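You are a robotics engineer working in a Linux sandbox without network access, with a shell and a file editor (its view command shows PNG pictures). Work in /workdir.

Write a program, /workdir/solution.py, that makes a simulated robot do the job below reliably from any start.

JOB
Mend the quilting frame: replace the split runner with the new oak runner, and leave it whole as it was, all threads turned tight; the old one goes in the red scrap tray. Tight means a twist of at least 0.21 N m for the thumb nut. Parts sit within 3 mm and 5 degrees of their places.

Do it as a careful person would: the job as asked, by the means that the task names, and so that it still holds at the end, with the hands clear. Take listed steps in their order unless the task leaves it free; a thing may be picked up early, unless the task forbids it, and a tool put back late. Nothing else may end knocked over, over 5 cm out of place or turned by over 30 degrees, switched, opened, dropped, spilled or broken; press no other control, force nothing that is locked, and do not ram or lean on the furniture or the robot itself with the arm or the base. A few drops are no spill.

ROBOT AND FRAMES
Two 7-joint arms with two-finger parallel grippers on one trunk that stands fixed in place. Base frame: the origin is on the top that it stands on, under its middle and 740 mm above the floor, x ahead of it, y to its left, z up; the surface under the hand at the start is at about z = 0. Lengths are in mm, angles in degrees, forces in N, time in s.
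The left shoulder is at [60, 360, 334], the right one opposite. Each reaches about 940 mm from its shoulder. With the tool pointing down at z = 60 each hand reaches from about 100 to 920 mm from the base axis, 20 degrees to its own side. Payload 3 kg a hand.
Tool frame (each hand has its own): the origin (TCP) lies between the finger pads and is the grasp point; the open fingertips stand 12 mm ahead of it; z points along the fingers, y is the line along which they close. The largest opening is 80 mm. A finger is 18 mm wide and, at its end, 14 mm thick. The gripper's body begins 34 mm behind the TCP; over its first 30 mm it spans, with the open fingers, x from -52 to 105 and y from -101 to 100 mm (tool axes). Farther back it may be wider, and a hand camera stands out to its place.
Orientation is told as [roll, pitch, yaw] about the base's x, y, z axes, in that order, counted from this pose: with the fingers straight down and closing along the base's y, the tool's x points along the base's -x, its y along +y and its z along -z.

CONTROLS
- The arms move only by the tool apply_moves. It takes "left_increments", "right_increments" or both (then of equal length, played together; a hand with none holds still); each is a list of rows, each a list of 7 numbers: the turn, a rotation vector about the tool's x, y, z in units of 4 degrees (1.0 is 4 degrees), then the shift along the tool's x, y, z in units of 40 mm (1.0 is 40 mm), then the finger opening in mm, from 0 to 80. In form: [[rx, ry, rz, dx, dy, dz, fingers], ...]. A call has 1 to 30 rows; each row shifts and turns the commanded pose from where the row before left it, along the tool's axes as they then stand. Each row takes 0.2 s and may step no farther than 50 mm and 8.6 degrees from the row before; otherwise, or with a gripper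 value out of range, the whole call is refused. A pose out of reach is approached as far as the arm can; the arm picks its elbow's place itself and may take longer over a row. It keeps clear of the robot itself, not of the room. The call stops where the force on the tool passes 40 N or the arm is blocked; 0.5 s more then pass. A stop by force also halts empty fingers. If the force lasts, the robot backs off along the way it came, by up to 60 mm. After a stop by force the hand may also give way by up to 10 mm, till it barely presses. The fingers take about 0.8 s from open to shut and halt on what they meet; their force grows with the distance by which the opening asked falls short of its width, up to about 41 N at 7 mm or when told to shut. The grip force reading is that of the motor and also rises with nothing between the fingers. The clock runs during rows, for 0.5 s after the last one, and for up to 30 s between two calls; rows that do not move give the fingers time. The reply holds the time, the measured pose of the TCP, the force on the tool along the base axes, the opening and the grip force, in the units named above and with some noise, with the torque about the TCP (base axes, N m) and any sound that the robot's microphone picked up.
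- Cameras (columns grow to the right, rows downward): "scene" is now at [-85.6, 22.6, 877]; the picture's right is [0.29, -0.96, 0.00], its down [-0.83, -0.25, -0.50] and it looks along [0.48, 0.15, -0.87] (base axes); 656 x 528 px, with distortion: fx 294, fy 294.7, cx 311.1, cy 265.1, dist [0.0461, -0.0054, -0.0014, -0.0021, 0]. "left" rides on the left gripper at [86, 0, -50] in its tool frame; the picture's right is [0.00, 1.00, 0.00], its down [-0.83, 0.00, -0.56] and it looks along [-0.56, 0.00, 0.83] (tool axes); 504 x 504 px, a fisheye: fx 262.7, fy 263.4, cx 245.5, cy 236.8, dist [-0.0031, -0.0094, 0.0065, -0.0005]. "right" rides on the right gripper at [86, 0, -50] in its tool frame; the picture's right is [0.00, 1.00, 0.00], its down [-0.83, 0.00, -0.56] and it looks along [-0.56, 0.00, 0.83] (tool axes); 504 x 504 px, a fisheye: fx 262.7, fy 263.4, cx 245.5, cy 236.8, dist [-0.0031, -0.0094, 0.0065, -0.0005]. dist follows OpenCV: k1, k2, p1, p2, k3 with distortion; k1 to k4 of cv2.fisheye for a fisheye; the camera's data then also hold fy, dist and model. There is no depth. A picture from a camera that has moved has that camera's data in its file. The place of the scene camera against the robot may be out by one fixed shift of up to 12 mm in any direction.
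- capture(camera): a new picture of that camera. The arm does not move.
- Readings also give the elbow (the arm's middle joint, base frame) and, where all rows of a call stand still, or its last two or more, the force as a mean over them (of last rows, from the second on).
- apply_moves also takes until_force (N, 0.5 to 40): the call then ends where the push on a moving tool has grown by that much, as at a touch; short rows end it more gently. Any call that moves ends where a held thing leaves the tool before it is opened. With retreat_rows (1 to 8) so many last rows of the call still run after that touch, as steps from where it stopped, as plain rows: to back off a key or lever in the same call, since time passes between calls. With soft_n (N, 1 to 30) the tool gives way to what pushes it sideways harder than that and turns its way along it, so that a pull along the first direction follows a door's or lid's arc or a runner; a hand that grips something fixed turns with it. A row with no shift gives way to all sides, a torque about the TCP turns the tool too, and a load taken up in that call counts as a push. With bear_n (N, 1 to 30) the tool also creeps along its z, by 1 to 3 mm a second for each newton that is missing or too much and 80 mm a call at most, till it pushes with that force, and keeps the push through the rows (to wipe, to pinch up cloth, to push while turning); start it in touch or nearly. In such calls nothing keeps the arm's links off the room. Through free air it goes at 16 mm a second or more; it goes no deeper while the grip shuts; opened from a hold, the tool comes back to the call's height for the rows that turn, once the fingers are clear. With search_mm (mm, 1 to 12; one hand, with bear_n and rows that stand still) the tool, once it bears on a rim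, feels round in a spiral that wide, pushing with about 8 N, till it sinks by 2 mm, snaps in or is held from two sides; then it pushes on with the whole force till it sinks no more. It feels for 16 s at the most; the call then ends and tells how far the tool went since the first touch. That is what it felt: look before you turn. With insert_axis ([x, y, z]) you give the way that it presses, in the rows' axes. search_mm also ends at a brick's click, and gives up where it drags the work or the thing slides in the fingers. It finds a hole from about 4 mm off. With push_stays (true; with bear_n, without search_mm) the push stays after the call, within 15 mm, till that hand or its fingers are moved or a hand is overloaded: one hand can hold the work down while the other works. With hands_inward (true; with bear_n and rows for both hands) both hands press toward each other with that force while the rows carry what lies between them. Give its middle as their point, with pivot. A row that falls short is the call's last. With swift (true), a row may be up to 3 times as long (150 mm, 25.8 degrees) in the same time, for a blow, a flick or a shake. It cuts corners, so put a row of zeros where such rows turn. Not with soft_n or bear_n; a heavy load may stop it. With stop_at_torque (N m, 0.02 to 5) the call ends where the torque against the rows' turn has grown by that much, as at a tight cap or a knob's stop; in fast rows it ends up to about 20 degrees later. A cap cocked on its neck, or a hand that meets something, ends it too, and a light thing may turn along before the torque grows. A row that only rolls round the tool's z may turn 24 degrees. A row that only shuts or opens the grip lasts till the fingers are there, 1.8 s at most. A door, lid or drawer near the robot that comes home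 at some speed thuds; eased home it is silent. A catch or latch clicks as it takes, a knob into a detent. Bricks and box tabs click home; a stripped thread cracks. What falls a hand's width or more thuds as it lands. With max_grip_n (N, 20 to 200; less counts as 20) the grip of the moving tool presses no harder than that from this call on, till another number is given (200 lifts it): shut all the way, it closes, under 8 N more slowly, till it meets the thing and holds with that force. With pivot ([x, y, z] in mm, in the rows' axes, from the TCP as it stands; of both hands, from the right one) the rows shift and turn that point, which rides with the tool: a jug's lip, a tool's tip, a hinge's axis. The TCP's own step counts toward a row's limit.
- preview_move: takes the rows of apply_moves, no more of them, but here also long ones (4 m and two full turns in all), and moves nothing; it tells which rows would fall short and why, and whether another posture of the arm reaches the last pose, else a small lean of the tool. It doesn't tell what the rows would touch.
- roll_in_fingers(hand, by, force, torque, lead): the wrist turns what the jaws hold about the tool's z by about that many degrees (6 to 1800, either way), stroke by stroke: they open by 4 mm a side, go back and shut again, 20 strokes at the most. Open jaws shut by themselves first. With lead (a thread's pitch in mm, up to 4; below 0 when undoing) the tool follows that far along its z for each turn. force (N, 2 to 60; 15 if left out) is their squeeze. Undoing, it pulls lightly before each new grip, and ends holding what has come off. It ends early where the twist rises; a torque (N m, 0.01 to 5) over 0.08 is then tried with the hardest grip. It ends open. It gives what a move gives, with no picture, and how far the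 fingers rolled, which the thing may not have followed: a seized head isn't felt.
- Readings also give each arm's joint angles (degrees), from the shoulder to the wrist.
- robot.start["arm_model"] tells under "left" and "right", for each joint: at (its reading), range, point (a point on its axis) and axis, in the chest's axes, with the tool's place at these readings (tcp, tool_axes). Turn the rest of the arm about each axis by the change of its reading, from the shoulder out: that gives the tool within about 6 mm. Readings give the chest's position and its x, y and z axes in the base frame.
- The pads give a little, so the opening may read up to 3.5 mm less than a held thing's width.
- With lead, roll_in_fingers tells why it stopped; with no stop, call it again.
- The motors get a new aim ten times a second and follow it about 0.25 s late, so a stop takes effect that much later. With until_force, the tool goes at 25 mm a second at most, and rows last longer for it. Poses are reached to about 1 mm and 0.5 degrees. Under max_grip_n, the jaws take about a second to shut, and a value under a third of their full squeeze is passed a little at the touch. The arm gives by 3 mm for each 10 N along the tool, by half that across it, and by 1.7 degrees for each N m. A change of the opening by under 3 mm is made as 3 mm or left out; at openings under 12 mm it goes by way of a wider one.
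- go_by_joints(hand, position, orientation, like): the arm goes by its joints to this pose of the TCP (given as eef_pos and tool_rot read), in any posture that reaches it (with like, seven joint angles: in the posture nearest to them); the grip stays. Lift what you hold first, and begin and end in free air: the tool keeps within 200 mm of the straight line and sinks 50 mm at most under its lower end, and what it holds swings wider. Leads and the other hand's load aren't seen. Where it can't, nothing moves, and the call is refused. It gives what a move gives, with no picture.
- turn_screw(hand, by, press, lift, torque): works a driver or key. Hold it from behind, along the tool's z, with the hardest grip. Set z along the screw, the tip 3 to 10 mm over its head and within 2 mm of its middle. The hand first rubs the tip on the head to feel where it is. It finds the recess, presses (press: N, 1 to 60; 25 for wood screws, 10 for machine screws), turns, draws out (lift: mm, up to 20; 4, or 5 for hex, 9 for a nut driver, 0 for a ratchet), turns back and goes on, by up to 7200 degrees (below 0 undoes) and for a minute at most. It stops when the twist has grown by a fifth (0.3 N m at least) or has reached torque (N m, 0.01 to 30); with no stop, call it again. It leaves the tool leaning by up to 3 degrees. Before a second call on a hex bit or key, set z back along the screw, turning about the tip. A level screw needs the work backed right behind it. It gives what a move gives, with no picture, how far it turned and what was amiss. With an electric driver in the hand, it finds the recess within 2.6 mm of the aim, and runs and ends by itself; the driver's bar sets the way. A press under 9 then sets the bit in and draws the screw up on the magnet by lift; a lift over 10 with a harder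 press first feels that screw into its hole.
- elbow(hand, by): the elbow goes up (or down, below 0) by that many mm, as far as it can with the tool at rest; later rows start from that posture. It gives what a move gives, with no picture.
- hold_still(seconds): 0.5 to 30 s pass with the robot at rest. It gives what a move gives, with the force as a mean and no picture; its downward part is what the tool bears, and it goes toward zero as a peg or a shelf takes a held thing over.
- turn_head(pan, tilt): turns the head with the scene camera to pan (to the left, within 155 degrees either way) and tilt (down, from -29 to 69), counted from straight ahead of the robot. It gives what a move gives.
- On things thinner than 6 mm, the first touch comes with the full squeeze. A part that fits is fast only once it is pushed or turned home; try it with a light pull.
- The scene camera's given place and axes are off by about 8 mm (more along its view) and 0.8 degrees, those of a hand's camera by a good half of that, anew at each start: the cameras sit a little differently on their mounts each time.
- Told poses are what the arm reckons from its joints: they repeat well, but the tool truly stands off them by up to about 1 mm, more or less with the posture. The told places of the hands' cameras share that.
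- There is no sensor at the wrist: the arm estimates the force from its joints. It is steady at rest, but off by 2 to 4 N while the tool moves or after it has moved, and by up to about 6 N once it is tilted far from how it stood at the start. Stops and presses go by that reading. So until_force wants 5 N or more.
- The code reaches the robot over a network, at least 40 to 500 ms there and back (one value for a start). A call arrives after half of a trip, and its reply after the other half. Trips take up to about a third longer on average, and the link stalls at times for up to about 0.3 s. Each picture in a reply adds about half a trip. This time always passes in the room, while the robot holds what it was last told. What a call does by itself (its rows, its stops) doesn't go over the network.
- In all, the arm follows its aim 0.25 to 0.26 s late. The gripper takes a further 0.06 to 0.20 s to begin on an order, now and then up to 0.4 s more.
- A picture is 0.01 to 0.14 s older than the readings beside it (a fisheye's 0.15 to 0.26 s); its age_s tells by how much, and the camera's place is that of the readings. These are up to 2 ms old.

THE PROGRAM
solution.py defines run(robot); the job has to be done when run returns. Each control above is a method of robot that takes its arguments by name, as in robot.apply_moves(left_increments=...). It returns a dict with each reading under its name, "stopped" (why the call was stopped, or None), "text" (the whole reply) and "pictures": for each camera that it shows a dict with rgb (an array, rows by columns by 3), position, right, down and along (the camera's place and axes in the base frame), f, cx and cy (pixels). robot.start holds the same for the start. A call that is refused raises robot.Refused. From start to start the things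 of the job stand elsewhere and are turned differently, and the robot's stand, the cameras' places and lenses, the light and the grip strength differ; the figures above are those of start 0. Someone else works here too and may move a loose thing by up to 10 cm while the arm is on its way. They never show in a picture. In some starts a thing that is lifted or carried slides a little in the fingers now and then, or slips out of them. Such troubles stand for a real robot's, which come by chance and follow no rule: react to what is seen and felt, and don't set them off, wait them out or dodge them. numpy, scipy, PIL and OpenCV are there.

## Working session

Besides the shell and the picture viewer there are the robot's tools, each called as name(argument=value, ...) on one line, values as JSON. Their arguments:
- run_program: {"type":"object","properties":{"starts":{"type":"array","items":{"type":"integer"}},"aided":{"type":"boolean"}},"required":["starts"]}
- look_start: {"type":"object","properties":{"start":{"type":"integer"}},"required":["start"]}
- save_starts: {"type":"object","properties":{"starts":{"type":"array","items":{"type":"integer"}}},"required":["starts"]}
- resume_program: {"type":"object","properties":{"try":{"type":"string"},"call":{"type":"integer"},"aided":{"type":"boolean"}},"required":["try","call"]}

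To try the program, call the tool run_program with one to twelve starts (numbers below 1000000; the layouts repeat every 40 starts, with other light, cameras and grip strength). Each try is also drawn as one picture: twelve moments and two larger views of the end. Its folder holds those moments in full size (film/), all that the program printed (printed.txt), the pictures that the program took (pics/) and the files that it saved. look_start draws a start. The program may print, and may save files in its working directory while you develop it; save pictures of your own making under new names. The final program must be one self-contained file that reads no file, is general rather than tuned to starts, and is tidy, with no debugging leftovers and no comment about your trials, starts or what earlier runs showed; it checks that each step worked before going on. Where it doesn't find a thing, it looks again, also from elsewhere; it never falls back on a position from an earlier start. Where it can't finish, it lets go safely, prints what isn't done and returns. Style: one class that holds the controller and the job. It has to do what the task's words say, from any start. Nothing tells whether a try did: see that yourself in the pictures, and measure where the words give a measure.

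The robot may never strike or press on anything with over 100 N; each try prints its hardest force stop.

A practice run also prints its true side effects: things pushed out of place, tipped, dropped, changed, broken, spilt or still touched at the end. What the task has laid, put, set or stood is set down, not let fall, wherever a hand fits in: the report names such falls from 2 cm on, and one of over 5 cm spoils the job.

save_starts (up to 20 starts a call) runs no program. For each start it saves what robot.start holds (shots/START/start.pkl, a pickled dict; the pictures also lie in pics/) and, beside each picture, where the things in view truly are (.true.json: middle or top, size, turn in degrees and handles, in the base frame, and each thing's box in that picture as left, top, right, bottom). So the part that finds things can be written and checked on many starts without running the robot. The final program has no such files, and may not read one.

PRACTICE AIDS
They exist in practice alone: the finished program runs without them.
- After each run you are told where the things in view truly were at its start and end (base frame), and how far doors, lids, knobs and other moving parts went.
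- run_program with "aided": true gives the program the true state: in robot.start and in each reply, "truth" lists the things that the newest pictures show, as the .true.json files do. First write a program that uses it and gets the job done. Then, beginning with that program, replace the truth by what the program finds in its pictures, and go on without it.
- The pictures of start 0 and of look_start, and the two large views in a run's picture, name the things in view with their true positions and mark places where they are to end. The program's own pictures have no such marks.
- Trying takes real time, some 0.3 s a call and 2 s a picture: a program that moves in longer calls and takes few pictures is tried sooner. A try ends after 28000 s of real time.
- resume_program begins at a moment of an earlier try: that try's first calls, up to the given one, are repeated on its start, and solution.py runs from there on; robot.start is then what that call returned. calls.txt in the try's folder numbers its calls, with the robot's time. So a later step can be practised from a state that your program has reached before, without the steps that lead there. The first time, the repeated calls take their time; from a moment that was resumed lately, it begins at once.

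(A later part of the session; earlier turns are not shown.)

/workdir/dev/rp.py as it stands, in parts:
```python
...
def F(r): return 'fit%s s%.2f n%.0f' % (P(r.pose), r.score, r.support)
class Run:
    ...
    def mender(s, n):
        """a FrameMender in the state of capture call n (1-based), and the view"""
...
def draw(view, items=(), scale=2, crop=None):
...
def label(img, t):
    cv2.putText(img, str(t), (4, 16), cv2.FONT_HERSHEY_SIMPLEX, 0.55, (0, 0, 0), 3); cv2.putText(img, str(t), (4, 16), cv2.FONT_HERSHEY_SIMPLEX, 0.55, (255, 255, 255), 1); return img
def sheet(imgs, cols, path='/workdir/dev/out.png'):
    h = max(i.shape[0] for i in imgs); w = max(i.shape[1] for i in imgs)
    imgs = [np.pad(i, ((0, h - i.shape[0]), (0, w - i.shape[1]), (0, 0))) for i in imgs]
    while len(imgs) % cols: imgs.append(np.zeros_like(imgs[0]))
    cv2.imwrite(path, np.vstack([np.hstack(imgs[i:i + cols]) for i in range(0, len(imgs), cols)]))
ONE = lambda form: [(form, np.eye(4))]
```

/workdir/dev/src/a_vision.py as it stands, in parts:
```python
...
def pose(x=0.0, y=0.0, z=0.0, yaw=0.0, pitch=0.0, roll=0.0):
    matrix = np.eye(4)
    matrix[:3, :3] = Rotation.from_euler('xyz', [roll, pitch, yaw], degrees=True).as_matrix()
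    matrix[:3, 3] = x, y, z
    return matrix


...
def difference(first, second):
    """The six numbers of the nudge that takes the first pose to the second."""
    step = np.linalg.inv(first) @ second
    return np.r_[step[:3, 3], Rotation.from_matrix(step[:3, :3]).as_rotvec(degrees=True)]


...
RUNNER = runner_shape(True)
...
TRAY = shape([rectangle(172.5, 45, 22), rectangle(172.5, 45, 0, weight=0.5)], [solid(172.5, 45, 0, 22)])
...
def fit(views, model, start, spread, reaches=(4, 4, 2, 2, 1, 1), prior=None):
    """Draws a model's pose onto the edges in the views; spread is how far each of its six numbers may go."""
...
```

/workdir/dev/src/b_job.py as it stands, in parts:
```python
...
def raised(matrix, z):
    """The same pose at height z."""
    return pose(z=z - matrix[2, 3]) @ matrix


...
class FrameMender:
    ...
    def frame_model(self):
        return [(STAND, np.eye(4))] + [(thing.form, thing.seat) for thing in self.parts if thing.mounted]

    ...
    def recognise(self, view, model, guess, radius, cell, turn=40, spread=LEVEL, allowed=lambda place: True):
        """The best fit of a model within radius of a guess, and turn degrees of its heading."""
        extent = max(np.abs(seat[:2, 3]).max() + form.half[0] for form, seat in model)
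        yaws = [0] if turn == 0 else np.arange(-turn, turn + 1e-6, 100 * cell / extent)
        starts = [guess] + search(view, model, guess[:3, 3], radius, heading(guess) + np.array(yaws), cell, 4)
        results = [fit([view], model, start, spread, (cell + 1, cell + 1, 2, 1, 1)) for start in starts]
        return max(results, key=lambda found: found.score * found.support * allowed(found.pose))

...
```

```bash
cd /workdir/dev; cat > t1.py <<'EOF'
from rp import *
R = Run('008_start42'); ims = []
for n in (6, 9, 12, 15):
    m, v = R.mender(n)
    true = pose(342, -70, 0, -10)
    print({k: v.lens[k] for k in v.lens if k != 'rgb'})
    r = m.recognise(v, m.frame_model(), m.stand, 130, 3.0, spread=(10, 10, 8, 1, 1, 5)); print(F(r), difference(true, r.pose))
    r2 = fit([v], m.frame_model(), r.pose, (20, 20, 20, 3, 3, 5), (6, 6, 4, 4, 3, 2, 1, 1)); print(F(r2), difference(true, r2.pose))
    ims.append(label(draw(v, [(m.frame_model(), r.pose)], 2, (30, 30, 470, 470)), n))
sheet(ims, 2)
EOF
python3 t1.py
```

```text
{'position': array([275.7, -21. , 280. ]), 'right': array([0.68, 0.73, 0.  ]), 'down': array([ 0.6 , -0.56,  0.56]), 'along': array([ 0.41, -0.38, -0.83]), 'f': 262.7, 'cx': 245.5, 'cy': 236.8, 'fy': 263.4, 'dist': array([-0.  , -0.01,  0.01, -0.  ]), 'model': 'fisheye', 'age_s': 0.219}
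fit(336.5 -73.8 3.8 y-10.3) s0.40 n326 [-4.81 -4.66  3.84 -0.15 -0.3  -0.26]
fit(334.7 -75.9 5.8 y-9.9) s0.42 n340 [-6.14 -7.07  5.83 -2.68  1.36  0.09]
{'position': array([231.2, -51.5, 230.5]), 'right': array([-0.41,  0.91, -0.  ]), 'down': array([0.75, 0.34, 0.56]), 'along': array([ 0.51,  0.23, -0.83]), 'f': 262.7, 'cx': 245.5, 'cy': 236.8, 'fy': 263.4, 'dist': array([-0.  , -0.01,  0.01, -0.  ]), 'model': 'fisheye', 'age_s': 0.213}
fit(338.3 -65.5 2.5 y-9.5) s0.34 n265 [-4.47  3.83  2.47  1.7   2.44  0.45]
fit(338.9 -65.5 5.1 y-9.7) s0.40 n310 [-3.81  3.9   5.09  3.65  2.16  0.22]
{'position': array([ 411.7, -163. ,  230.3]), 'right': array([-1.  , -0.03,  0.  ]), 'down': array([-0.02,  0.83,  0.56]), 'along': array([-0.02,  0.56, -0.83]), 'f': 262.7, 'cx': 245.5, 'cy': 236.8, 'fy': 263.4, 'dist': array([-0.  , -0.01,  0.01, -0.  ]), 'model': 'fisheye', 'age_s': 0.223}
fit(348.9 -67.9 6.8 y-10.6) s0.42 n313 [ 6.41  3.27  6.83 -0.78 -1.38 -0.57]
fit(349.0 -68.0 7.0 y-10.6) s0.42 n313 [ 6.54  3.21  7.04 -0.84 -1.57 -0.59]
{'position': array([ 419.5, -109.3,  280.5]), 'right': array([-0.35, -0.94, -0.  ]), 'down': array([-0.78,  0.29,  0.56]), 'along': array([-0.52,  0.2 , -0.83]), 'f': 262.7, 'cx': 245.5, 'cy': 236.8, 'fy': 263.4, 'dist': array([-0.  , -0.01,  0.01, -0.  ]), 'model': 'fisheye', 'age_s': 0.223}
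fit(345.9 -65.8 3.1 y-10.1) s0.43 n364 [ 3.08  4.76  3.13  0.9   0.31 -0.13]
fit(348.1 -68.7 8.7 y-10.2) s0.46 n393 [ 5.76  2.37  8.65  0.04 -2.75 -0.22]
```

View /workdir/dev/out.png

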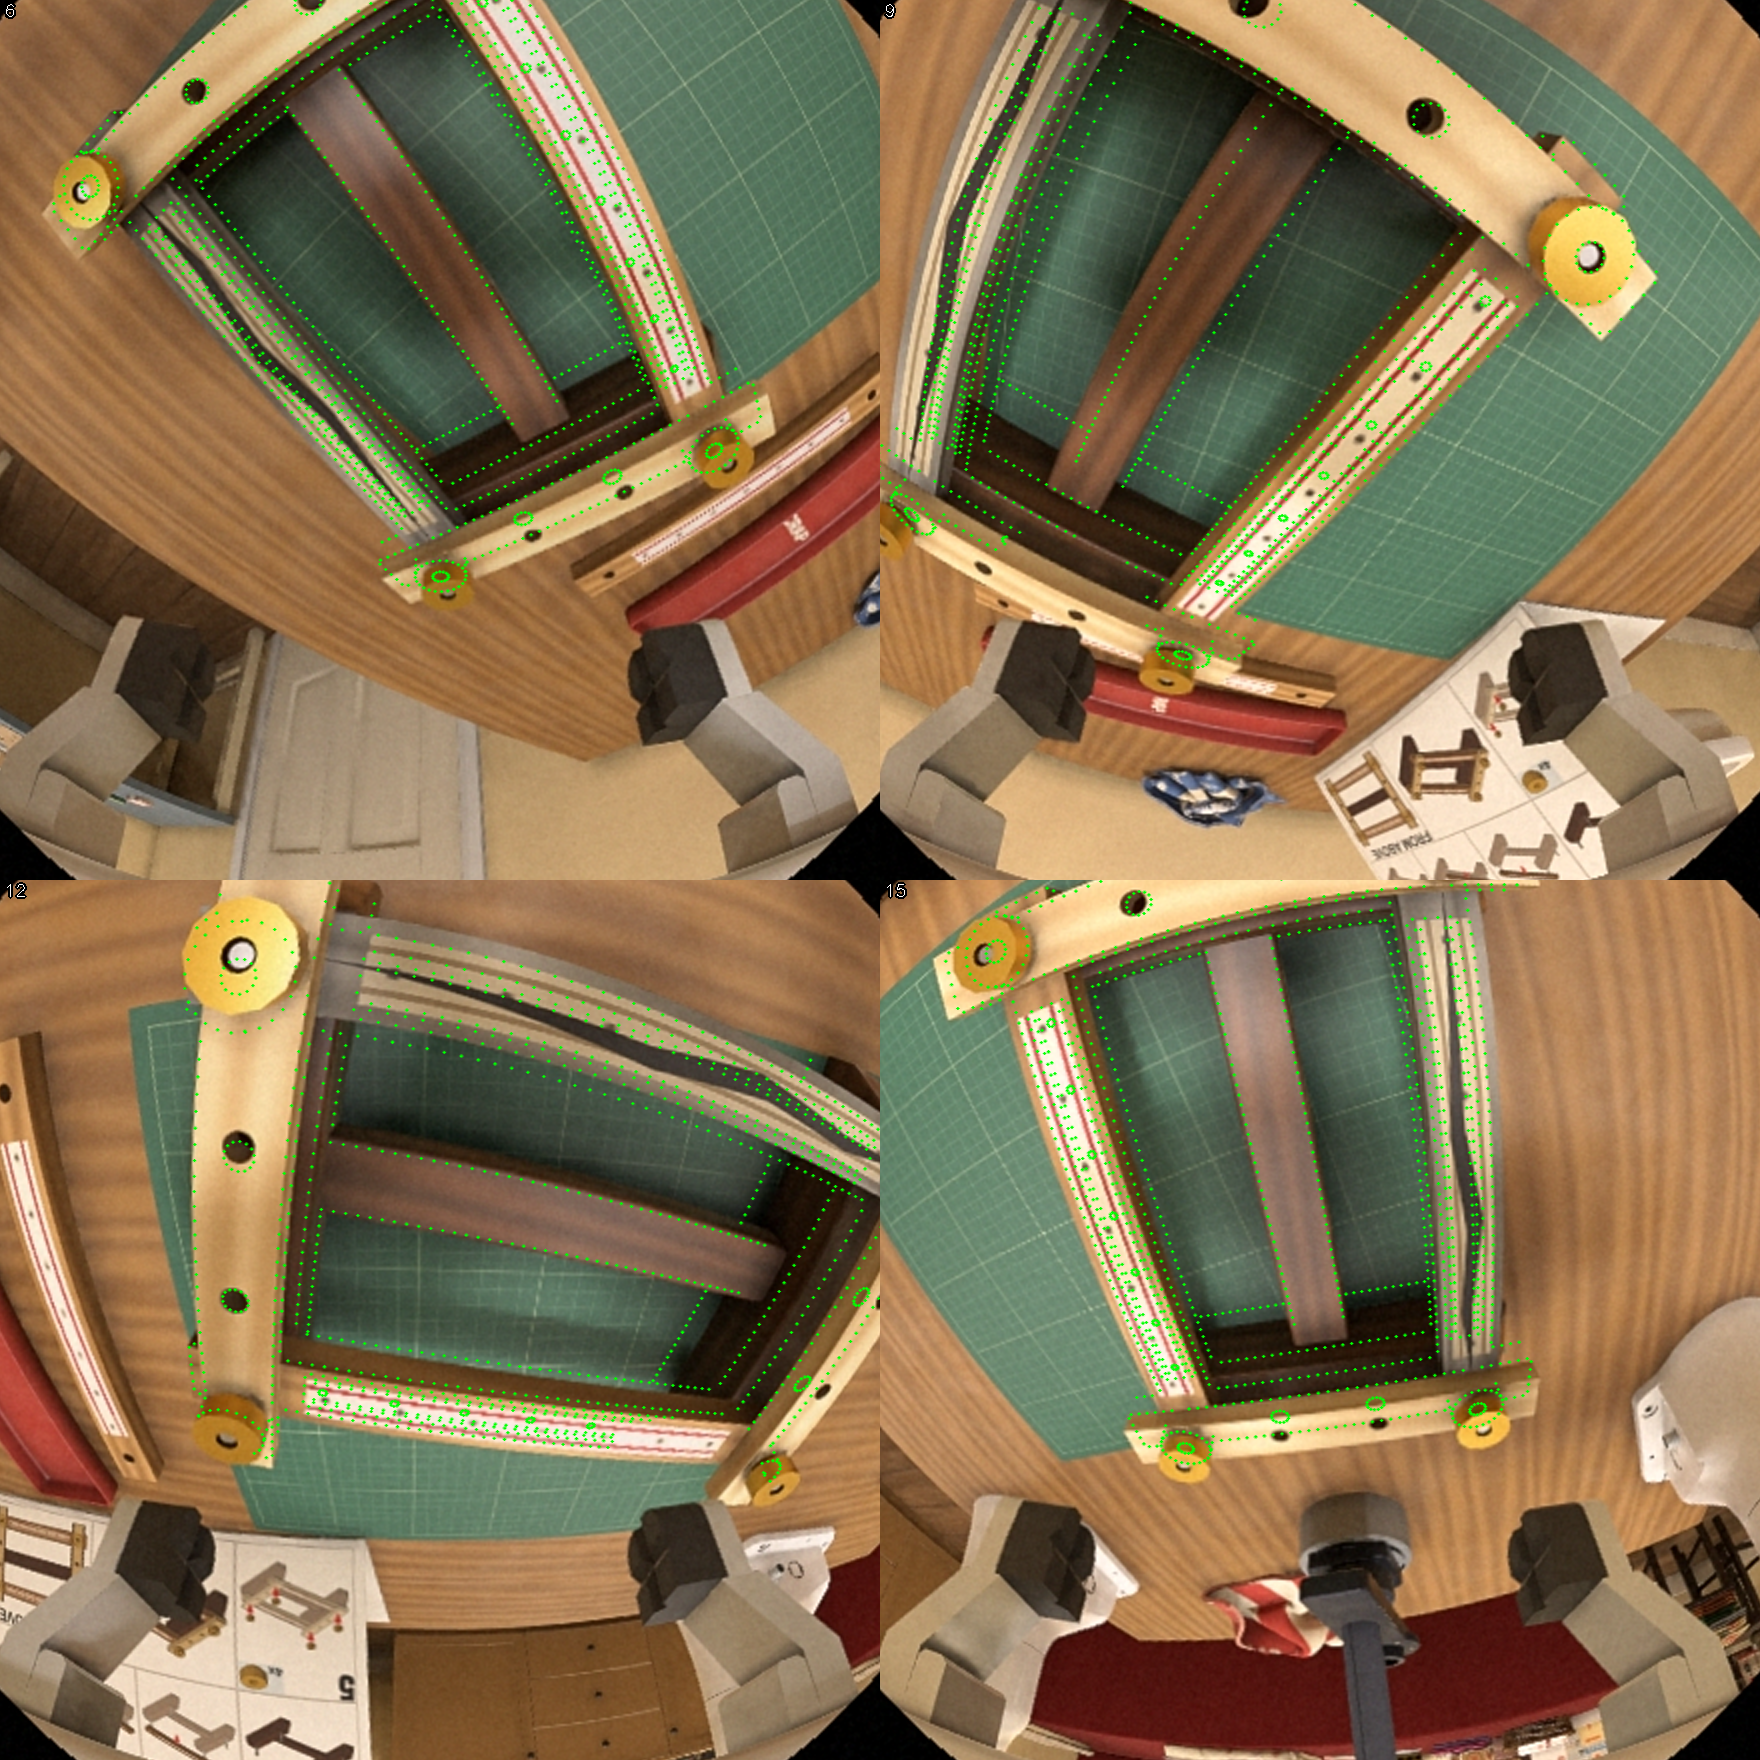

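```bash
cd /workdir/dev; cat > t1.py <<'EOF'
from rp import *
import time
R = Run('008_start42'); ims = []
for n in (6, 9, 12, 15):
    m, v = R.mender(n)
    true = pose(342, -70, 0, -10)
    for z in (-8, 0, 8, 16):
        t = time.time()
        r = m.recognise(v, m.frame_model(), raised(m.stand, z), 130, 3.0, spread=(10, 10, 8, 1, 1, 5))
        r = fit([v], m.frame_model(), r.pose, (10, 10, 8, 1, 1, 5), (3, 2, 1, 1))
        print(n, z, F(r), difference(true, r.pose), '%.1f' % (time.time() - t))
    for z in (0, 8):
        r = fit([v], m.frame_model(), raised(true, z), (10, 10, 8, 1, 1, 5), (8, 8, 6, 6, 4, 4, 3, 2, 1, 1)); print('   wide', F(r))
EOF
python3 t1.py
```

```text
6 -8 fit(339.2 -74.7 0.6 y-10.5) s0.39 n321 [-1.96 -5.08  0.6  -0.33 -0.66 -0.45] 0.9
6 0 fit(336.4 -73.6 4.0 y-10.2) s0.41 n332 [-4.93 -4.56  4.01  0.07 -0.2  -0.2 ] 0.9
6 8 fit(335.7 -76.8 7.1 y-10.4) s0.46 n376 [-5.01 -7.76  7.11 -1.96  0.52 -0.42] 1.0
6 16 fit(339.5 -72.1 15.3 y-10.3) s0.91 n745 [-2.12 -2.53 15.26 -0.6  -0.43 -0.27] 0.9
   wide fit(336.4 -73.6 4.0 y-10.2) s0.40 n330
   wide fit(339.5 -72.1 15.3 y-10.3) s0.91 n745
9 -8 fit(342.5 -69.2 -5.5 y-10.2) s0.35 n274 [ 0.33  0.82 -5.52  0.4  -0.42 -0.15] 0.9
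9 0 fit(338.7 -65.6 4.7 y-9.6) s0.40 n309 [-3.97  3.76  4.67  3.14  2.25  0.37] 0.9
9 8 fit(340.6 -77.0 10.2 y-10.4) s0.46 n364 [-0.19 -7.12 10.17 -1.81 -0.26 -0.42] 0.9
9 16 fit(341.9 -73.2 15.8 y-10.3) s0.88 n690 [ 0.49 -3.19 15.84  0.14 -0.69 -0.29] 0.9
   wide fit(338.1 -71.8 10.3 y-10.2) s0.39 n299
   wide fit(338.1 -72.5 11.0 y-10.2) s0.40 n308
12 -8 fit(352.9 -52.4 -9.1 y-10.2) s0.31 n245 [ 7.72 19.21 -9.07  1.73  0.66 -0.17] 0.9
12 0 fit(348.8 -68.1 7.2 y-10.6) s0.42 n315 [ 6.4   3.03  7.16 -1.02 -1.47 -0.64] 0.9
12 8 fit(348.4 -71.6 10.1 y-10.2) s0.57 n429 [ 6.56 -0.49 10.11  0.38 -2.34 -0.24] 0.9
12 16 fit(345.0 -70.6 15.3 y-10.2) s0.92 n659 [ 3.03 -0.05 15.31  0.76 -0.03 -0.24] 0.9
   wide fit(348.3 -71.6 10.2 y-10.2) s0.57 n427
   wide fit(345.0 -70.6 15.3 y-10.2) s0.92 n659
15 -8 fit(353.2 -64.0 -4.9 y-12.0) s0.32 n276 [10.02  7.86 -4.91  1.26 -2.96 -1.93] 0.9
15 0 fit(345.9 -65.8 3.2 y-10.1) s0.43 n364 [ 3.08  4.8   3.21  0.89  0.28 -0.1 ] 0.9
15 8 fit(347.6 -69.2 8.9 y-10.0) s0.47 n403 [ 5.42  1.77  8.86 -0.05 -2.51  0.03] 0.9
15 16 fit(343.4 -67.0 15.2 y-10.3) s0.93 n796 [ 0.83  3.18 15.22  0.36  0.61 -0.3 ] 0.9
   wide fit(347.5 -69.3 8.9 y-10.0) s0.47 n402
   wide fit(343.4 -67.0 15.2 y-10.3) s0.93 n796
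```

```bash
cd /workdir/dev; python3 - <<'EOF'
import json,glob
f=glob.glob('/workdir/shots/2/pics/*scene.true.json')[0]
for t in json.load(open(f)) if isinstance(json.load(open(f)),list) else json.load(open(f))['things']: print(t)
EOF
cat > t1.py <<'EOF'
from rp import *
ims = []
for name, n, true in (('008_start43', 225, pose(718, 32, 0, 1 + 90)), ('008_start43', 237, pose(718, 32, 0, 91)), ('008_start40', 340, pose(380, -169, 0, -1)), ('008_start46', 335, pose(712, 22, 0, 89))):
    R = Run(name)
    m, v = R.mender(n)
    v.blocks.append((RUNNER.solids, v.hand @ m.split.grip))
    ims.append(label(draw(v, [(ONE(TRAY), true)], 2, (30, 30, 470, 470)), n))
sheet(ims, 2)
EOF
python3 t1.py
```

```text
{'name': 'frame stand', 'centre': [342.0, -70.0, 48.0], 'size': [286.0, 224.0, 96.0], 'yaw': -10.0, 'tilt': 0, 'foot_top_z': [0.0, 96.0], 'box': [275, 241, 347, 331]}
{'name': 'oak runner', 'centre': [356.0, 7.0, 59.0], 'size': [300.0, 30.0, 18.0], 'yaw': -10.0, 'tilt': 0, 'foot_top_z': [50.0, 68.0], 'box': [279, 249, 299, 323]}
{'name': 'oak runner', 'centre': [609.0, -9.0, 9.0], 'size': [300.0, 30.0, 18.0], 'yaw': 89.0, 'tilt': 0, 'foot_top_z': [0.0, 18.0], 'box': [253, 221, 331, 234]}
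{'name': 'frame stretcher', 'centre': [219.0, -48.0, 75.0], 'size': [224.0, 28.0, 14.0], 'yaw': 80.0, 'tilt': 0, 'foot_top_z': [68.0, 82.0], 'box': [274, 307, 348, 323]}
{'name': 'frame stretcher', 'centre': [466.0, -92.0, 75.0], 'size': [224.0, 28.0, 14.0], 'yaw': 80.0, 'tilt': 0, 'foot_top_z': [68.0, 82.0], 'box': [284, 240, 349, 254]}
{'name': 'thumb nut', 'centre': [206.0, -125.0, 90.0], 'size': [28.0, 28.0, 16.0], 'yaw': -10.0, 'tilt': 0, 'foot_top_z': [82.0, 98.0], 'box': [332, 310, 341, 320]}
{'name': 'thumb nut', 'centre': [233.0, 29.0, 90.0], 'size': [28.0, 28.0, 16.0], 'yaw': -10.0, 'tilt': 0, 'foot_top_z': [82.0, 98.0], 'box': [280, 305, 289, 316]}
{'name': 'thumb nut', 'centre': [452.0, -168.0, 90.0], 'size': [28.0, 28.0, 16.0], 'yaw': -10.0, 'tilt': 0, 'foot_top_z': [82.0, 98.0], 'box': [335, 241, 344, 250]}
{'name': 'thumb nut', 'centre': [479.0, -15.0, 90.0], 'size': [28.0, 28.0, 16.0], 'yaw': -10.0, 'tilt': 0, 'foot_top_z': [82.0, 98.0], 'box': [290, 238, 298, 246]}
{'name': 'split runner', 'centre': [329.0, -147.0, 59.0], 'size': [300.0, 30.0, 18.0], 'yaw': -10.0, 'tilt': 0, 'foot_top_z': [50.0, 68.0], 'box': [331, 243, 343, 328]}
{'name': 'scrap tray', 'top': [715.0, 16.0, 4.0], 'size': [84.0, 339.0], 'yaw': 6.0}
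{'name': 'quilting frame leaflet', 'centre': [651.0, 327.0, 133.0], 'size': [420.0, 193.0, 265.0], 'yaw': 4.0, 'tilt': 0, 'foot_top_z': [0.0, 265.0], 'box': [151, 131, 232, 276]}
{'name': 'red scrap tray', 'centre': [715.0, 16.0, 11.0], 'size': [90.0, 345.0, 22.0], 'yaw': 6.0, 'tilt': 0, 'foot_top_z': [0.0, 22.0], 'box': [241, 192, 327, 223]}
```

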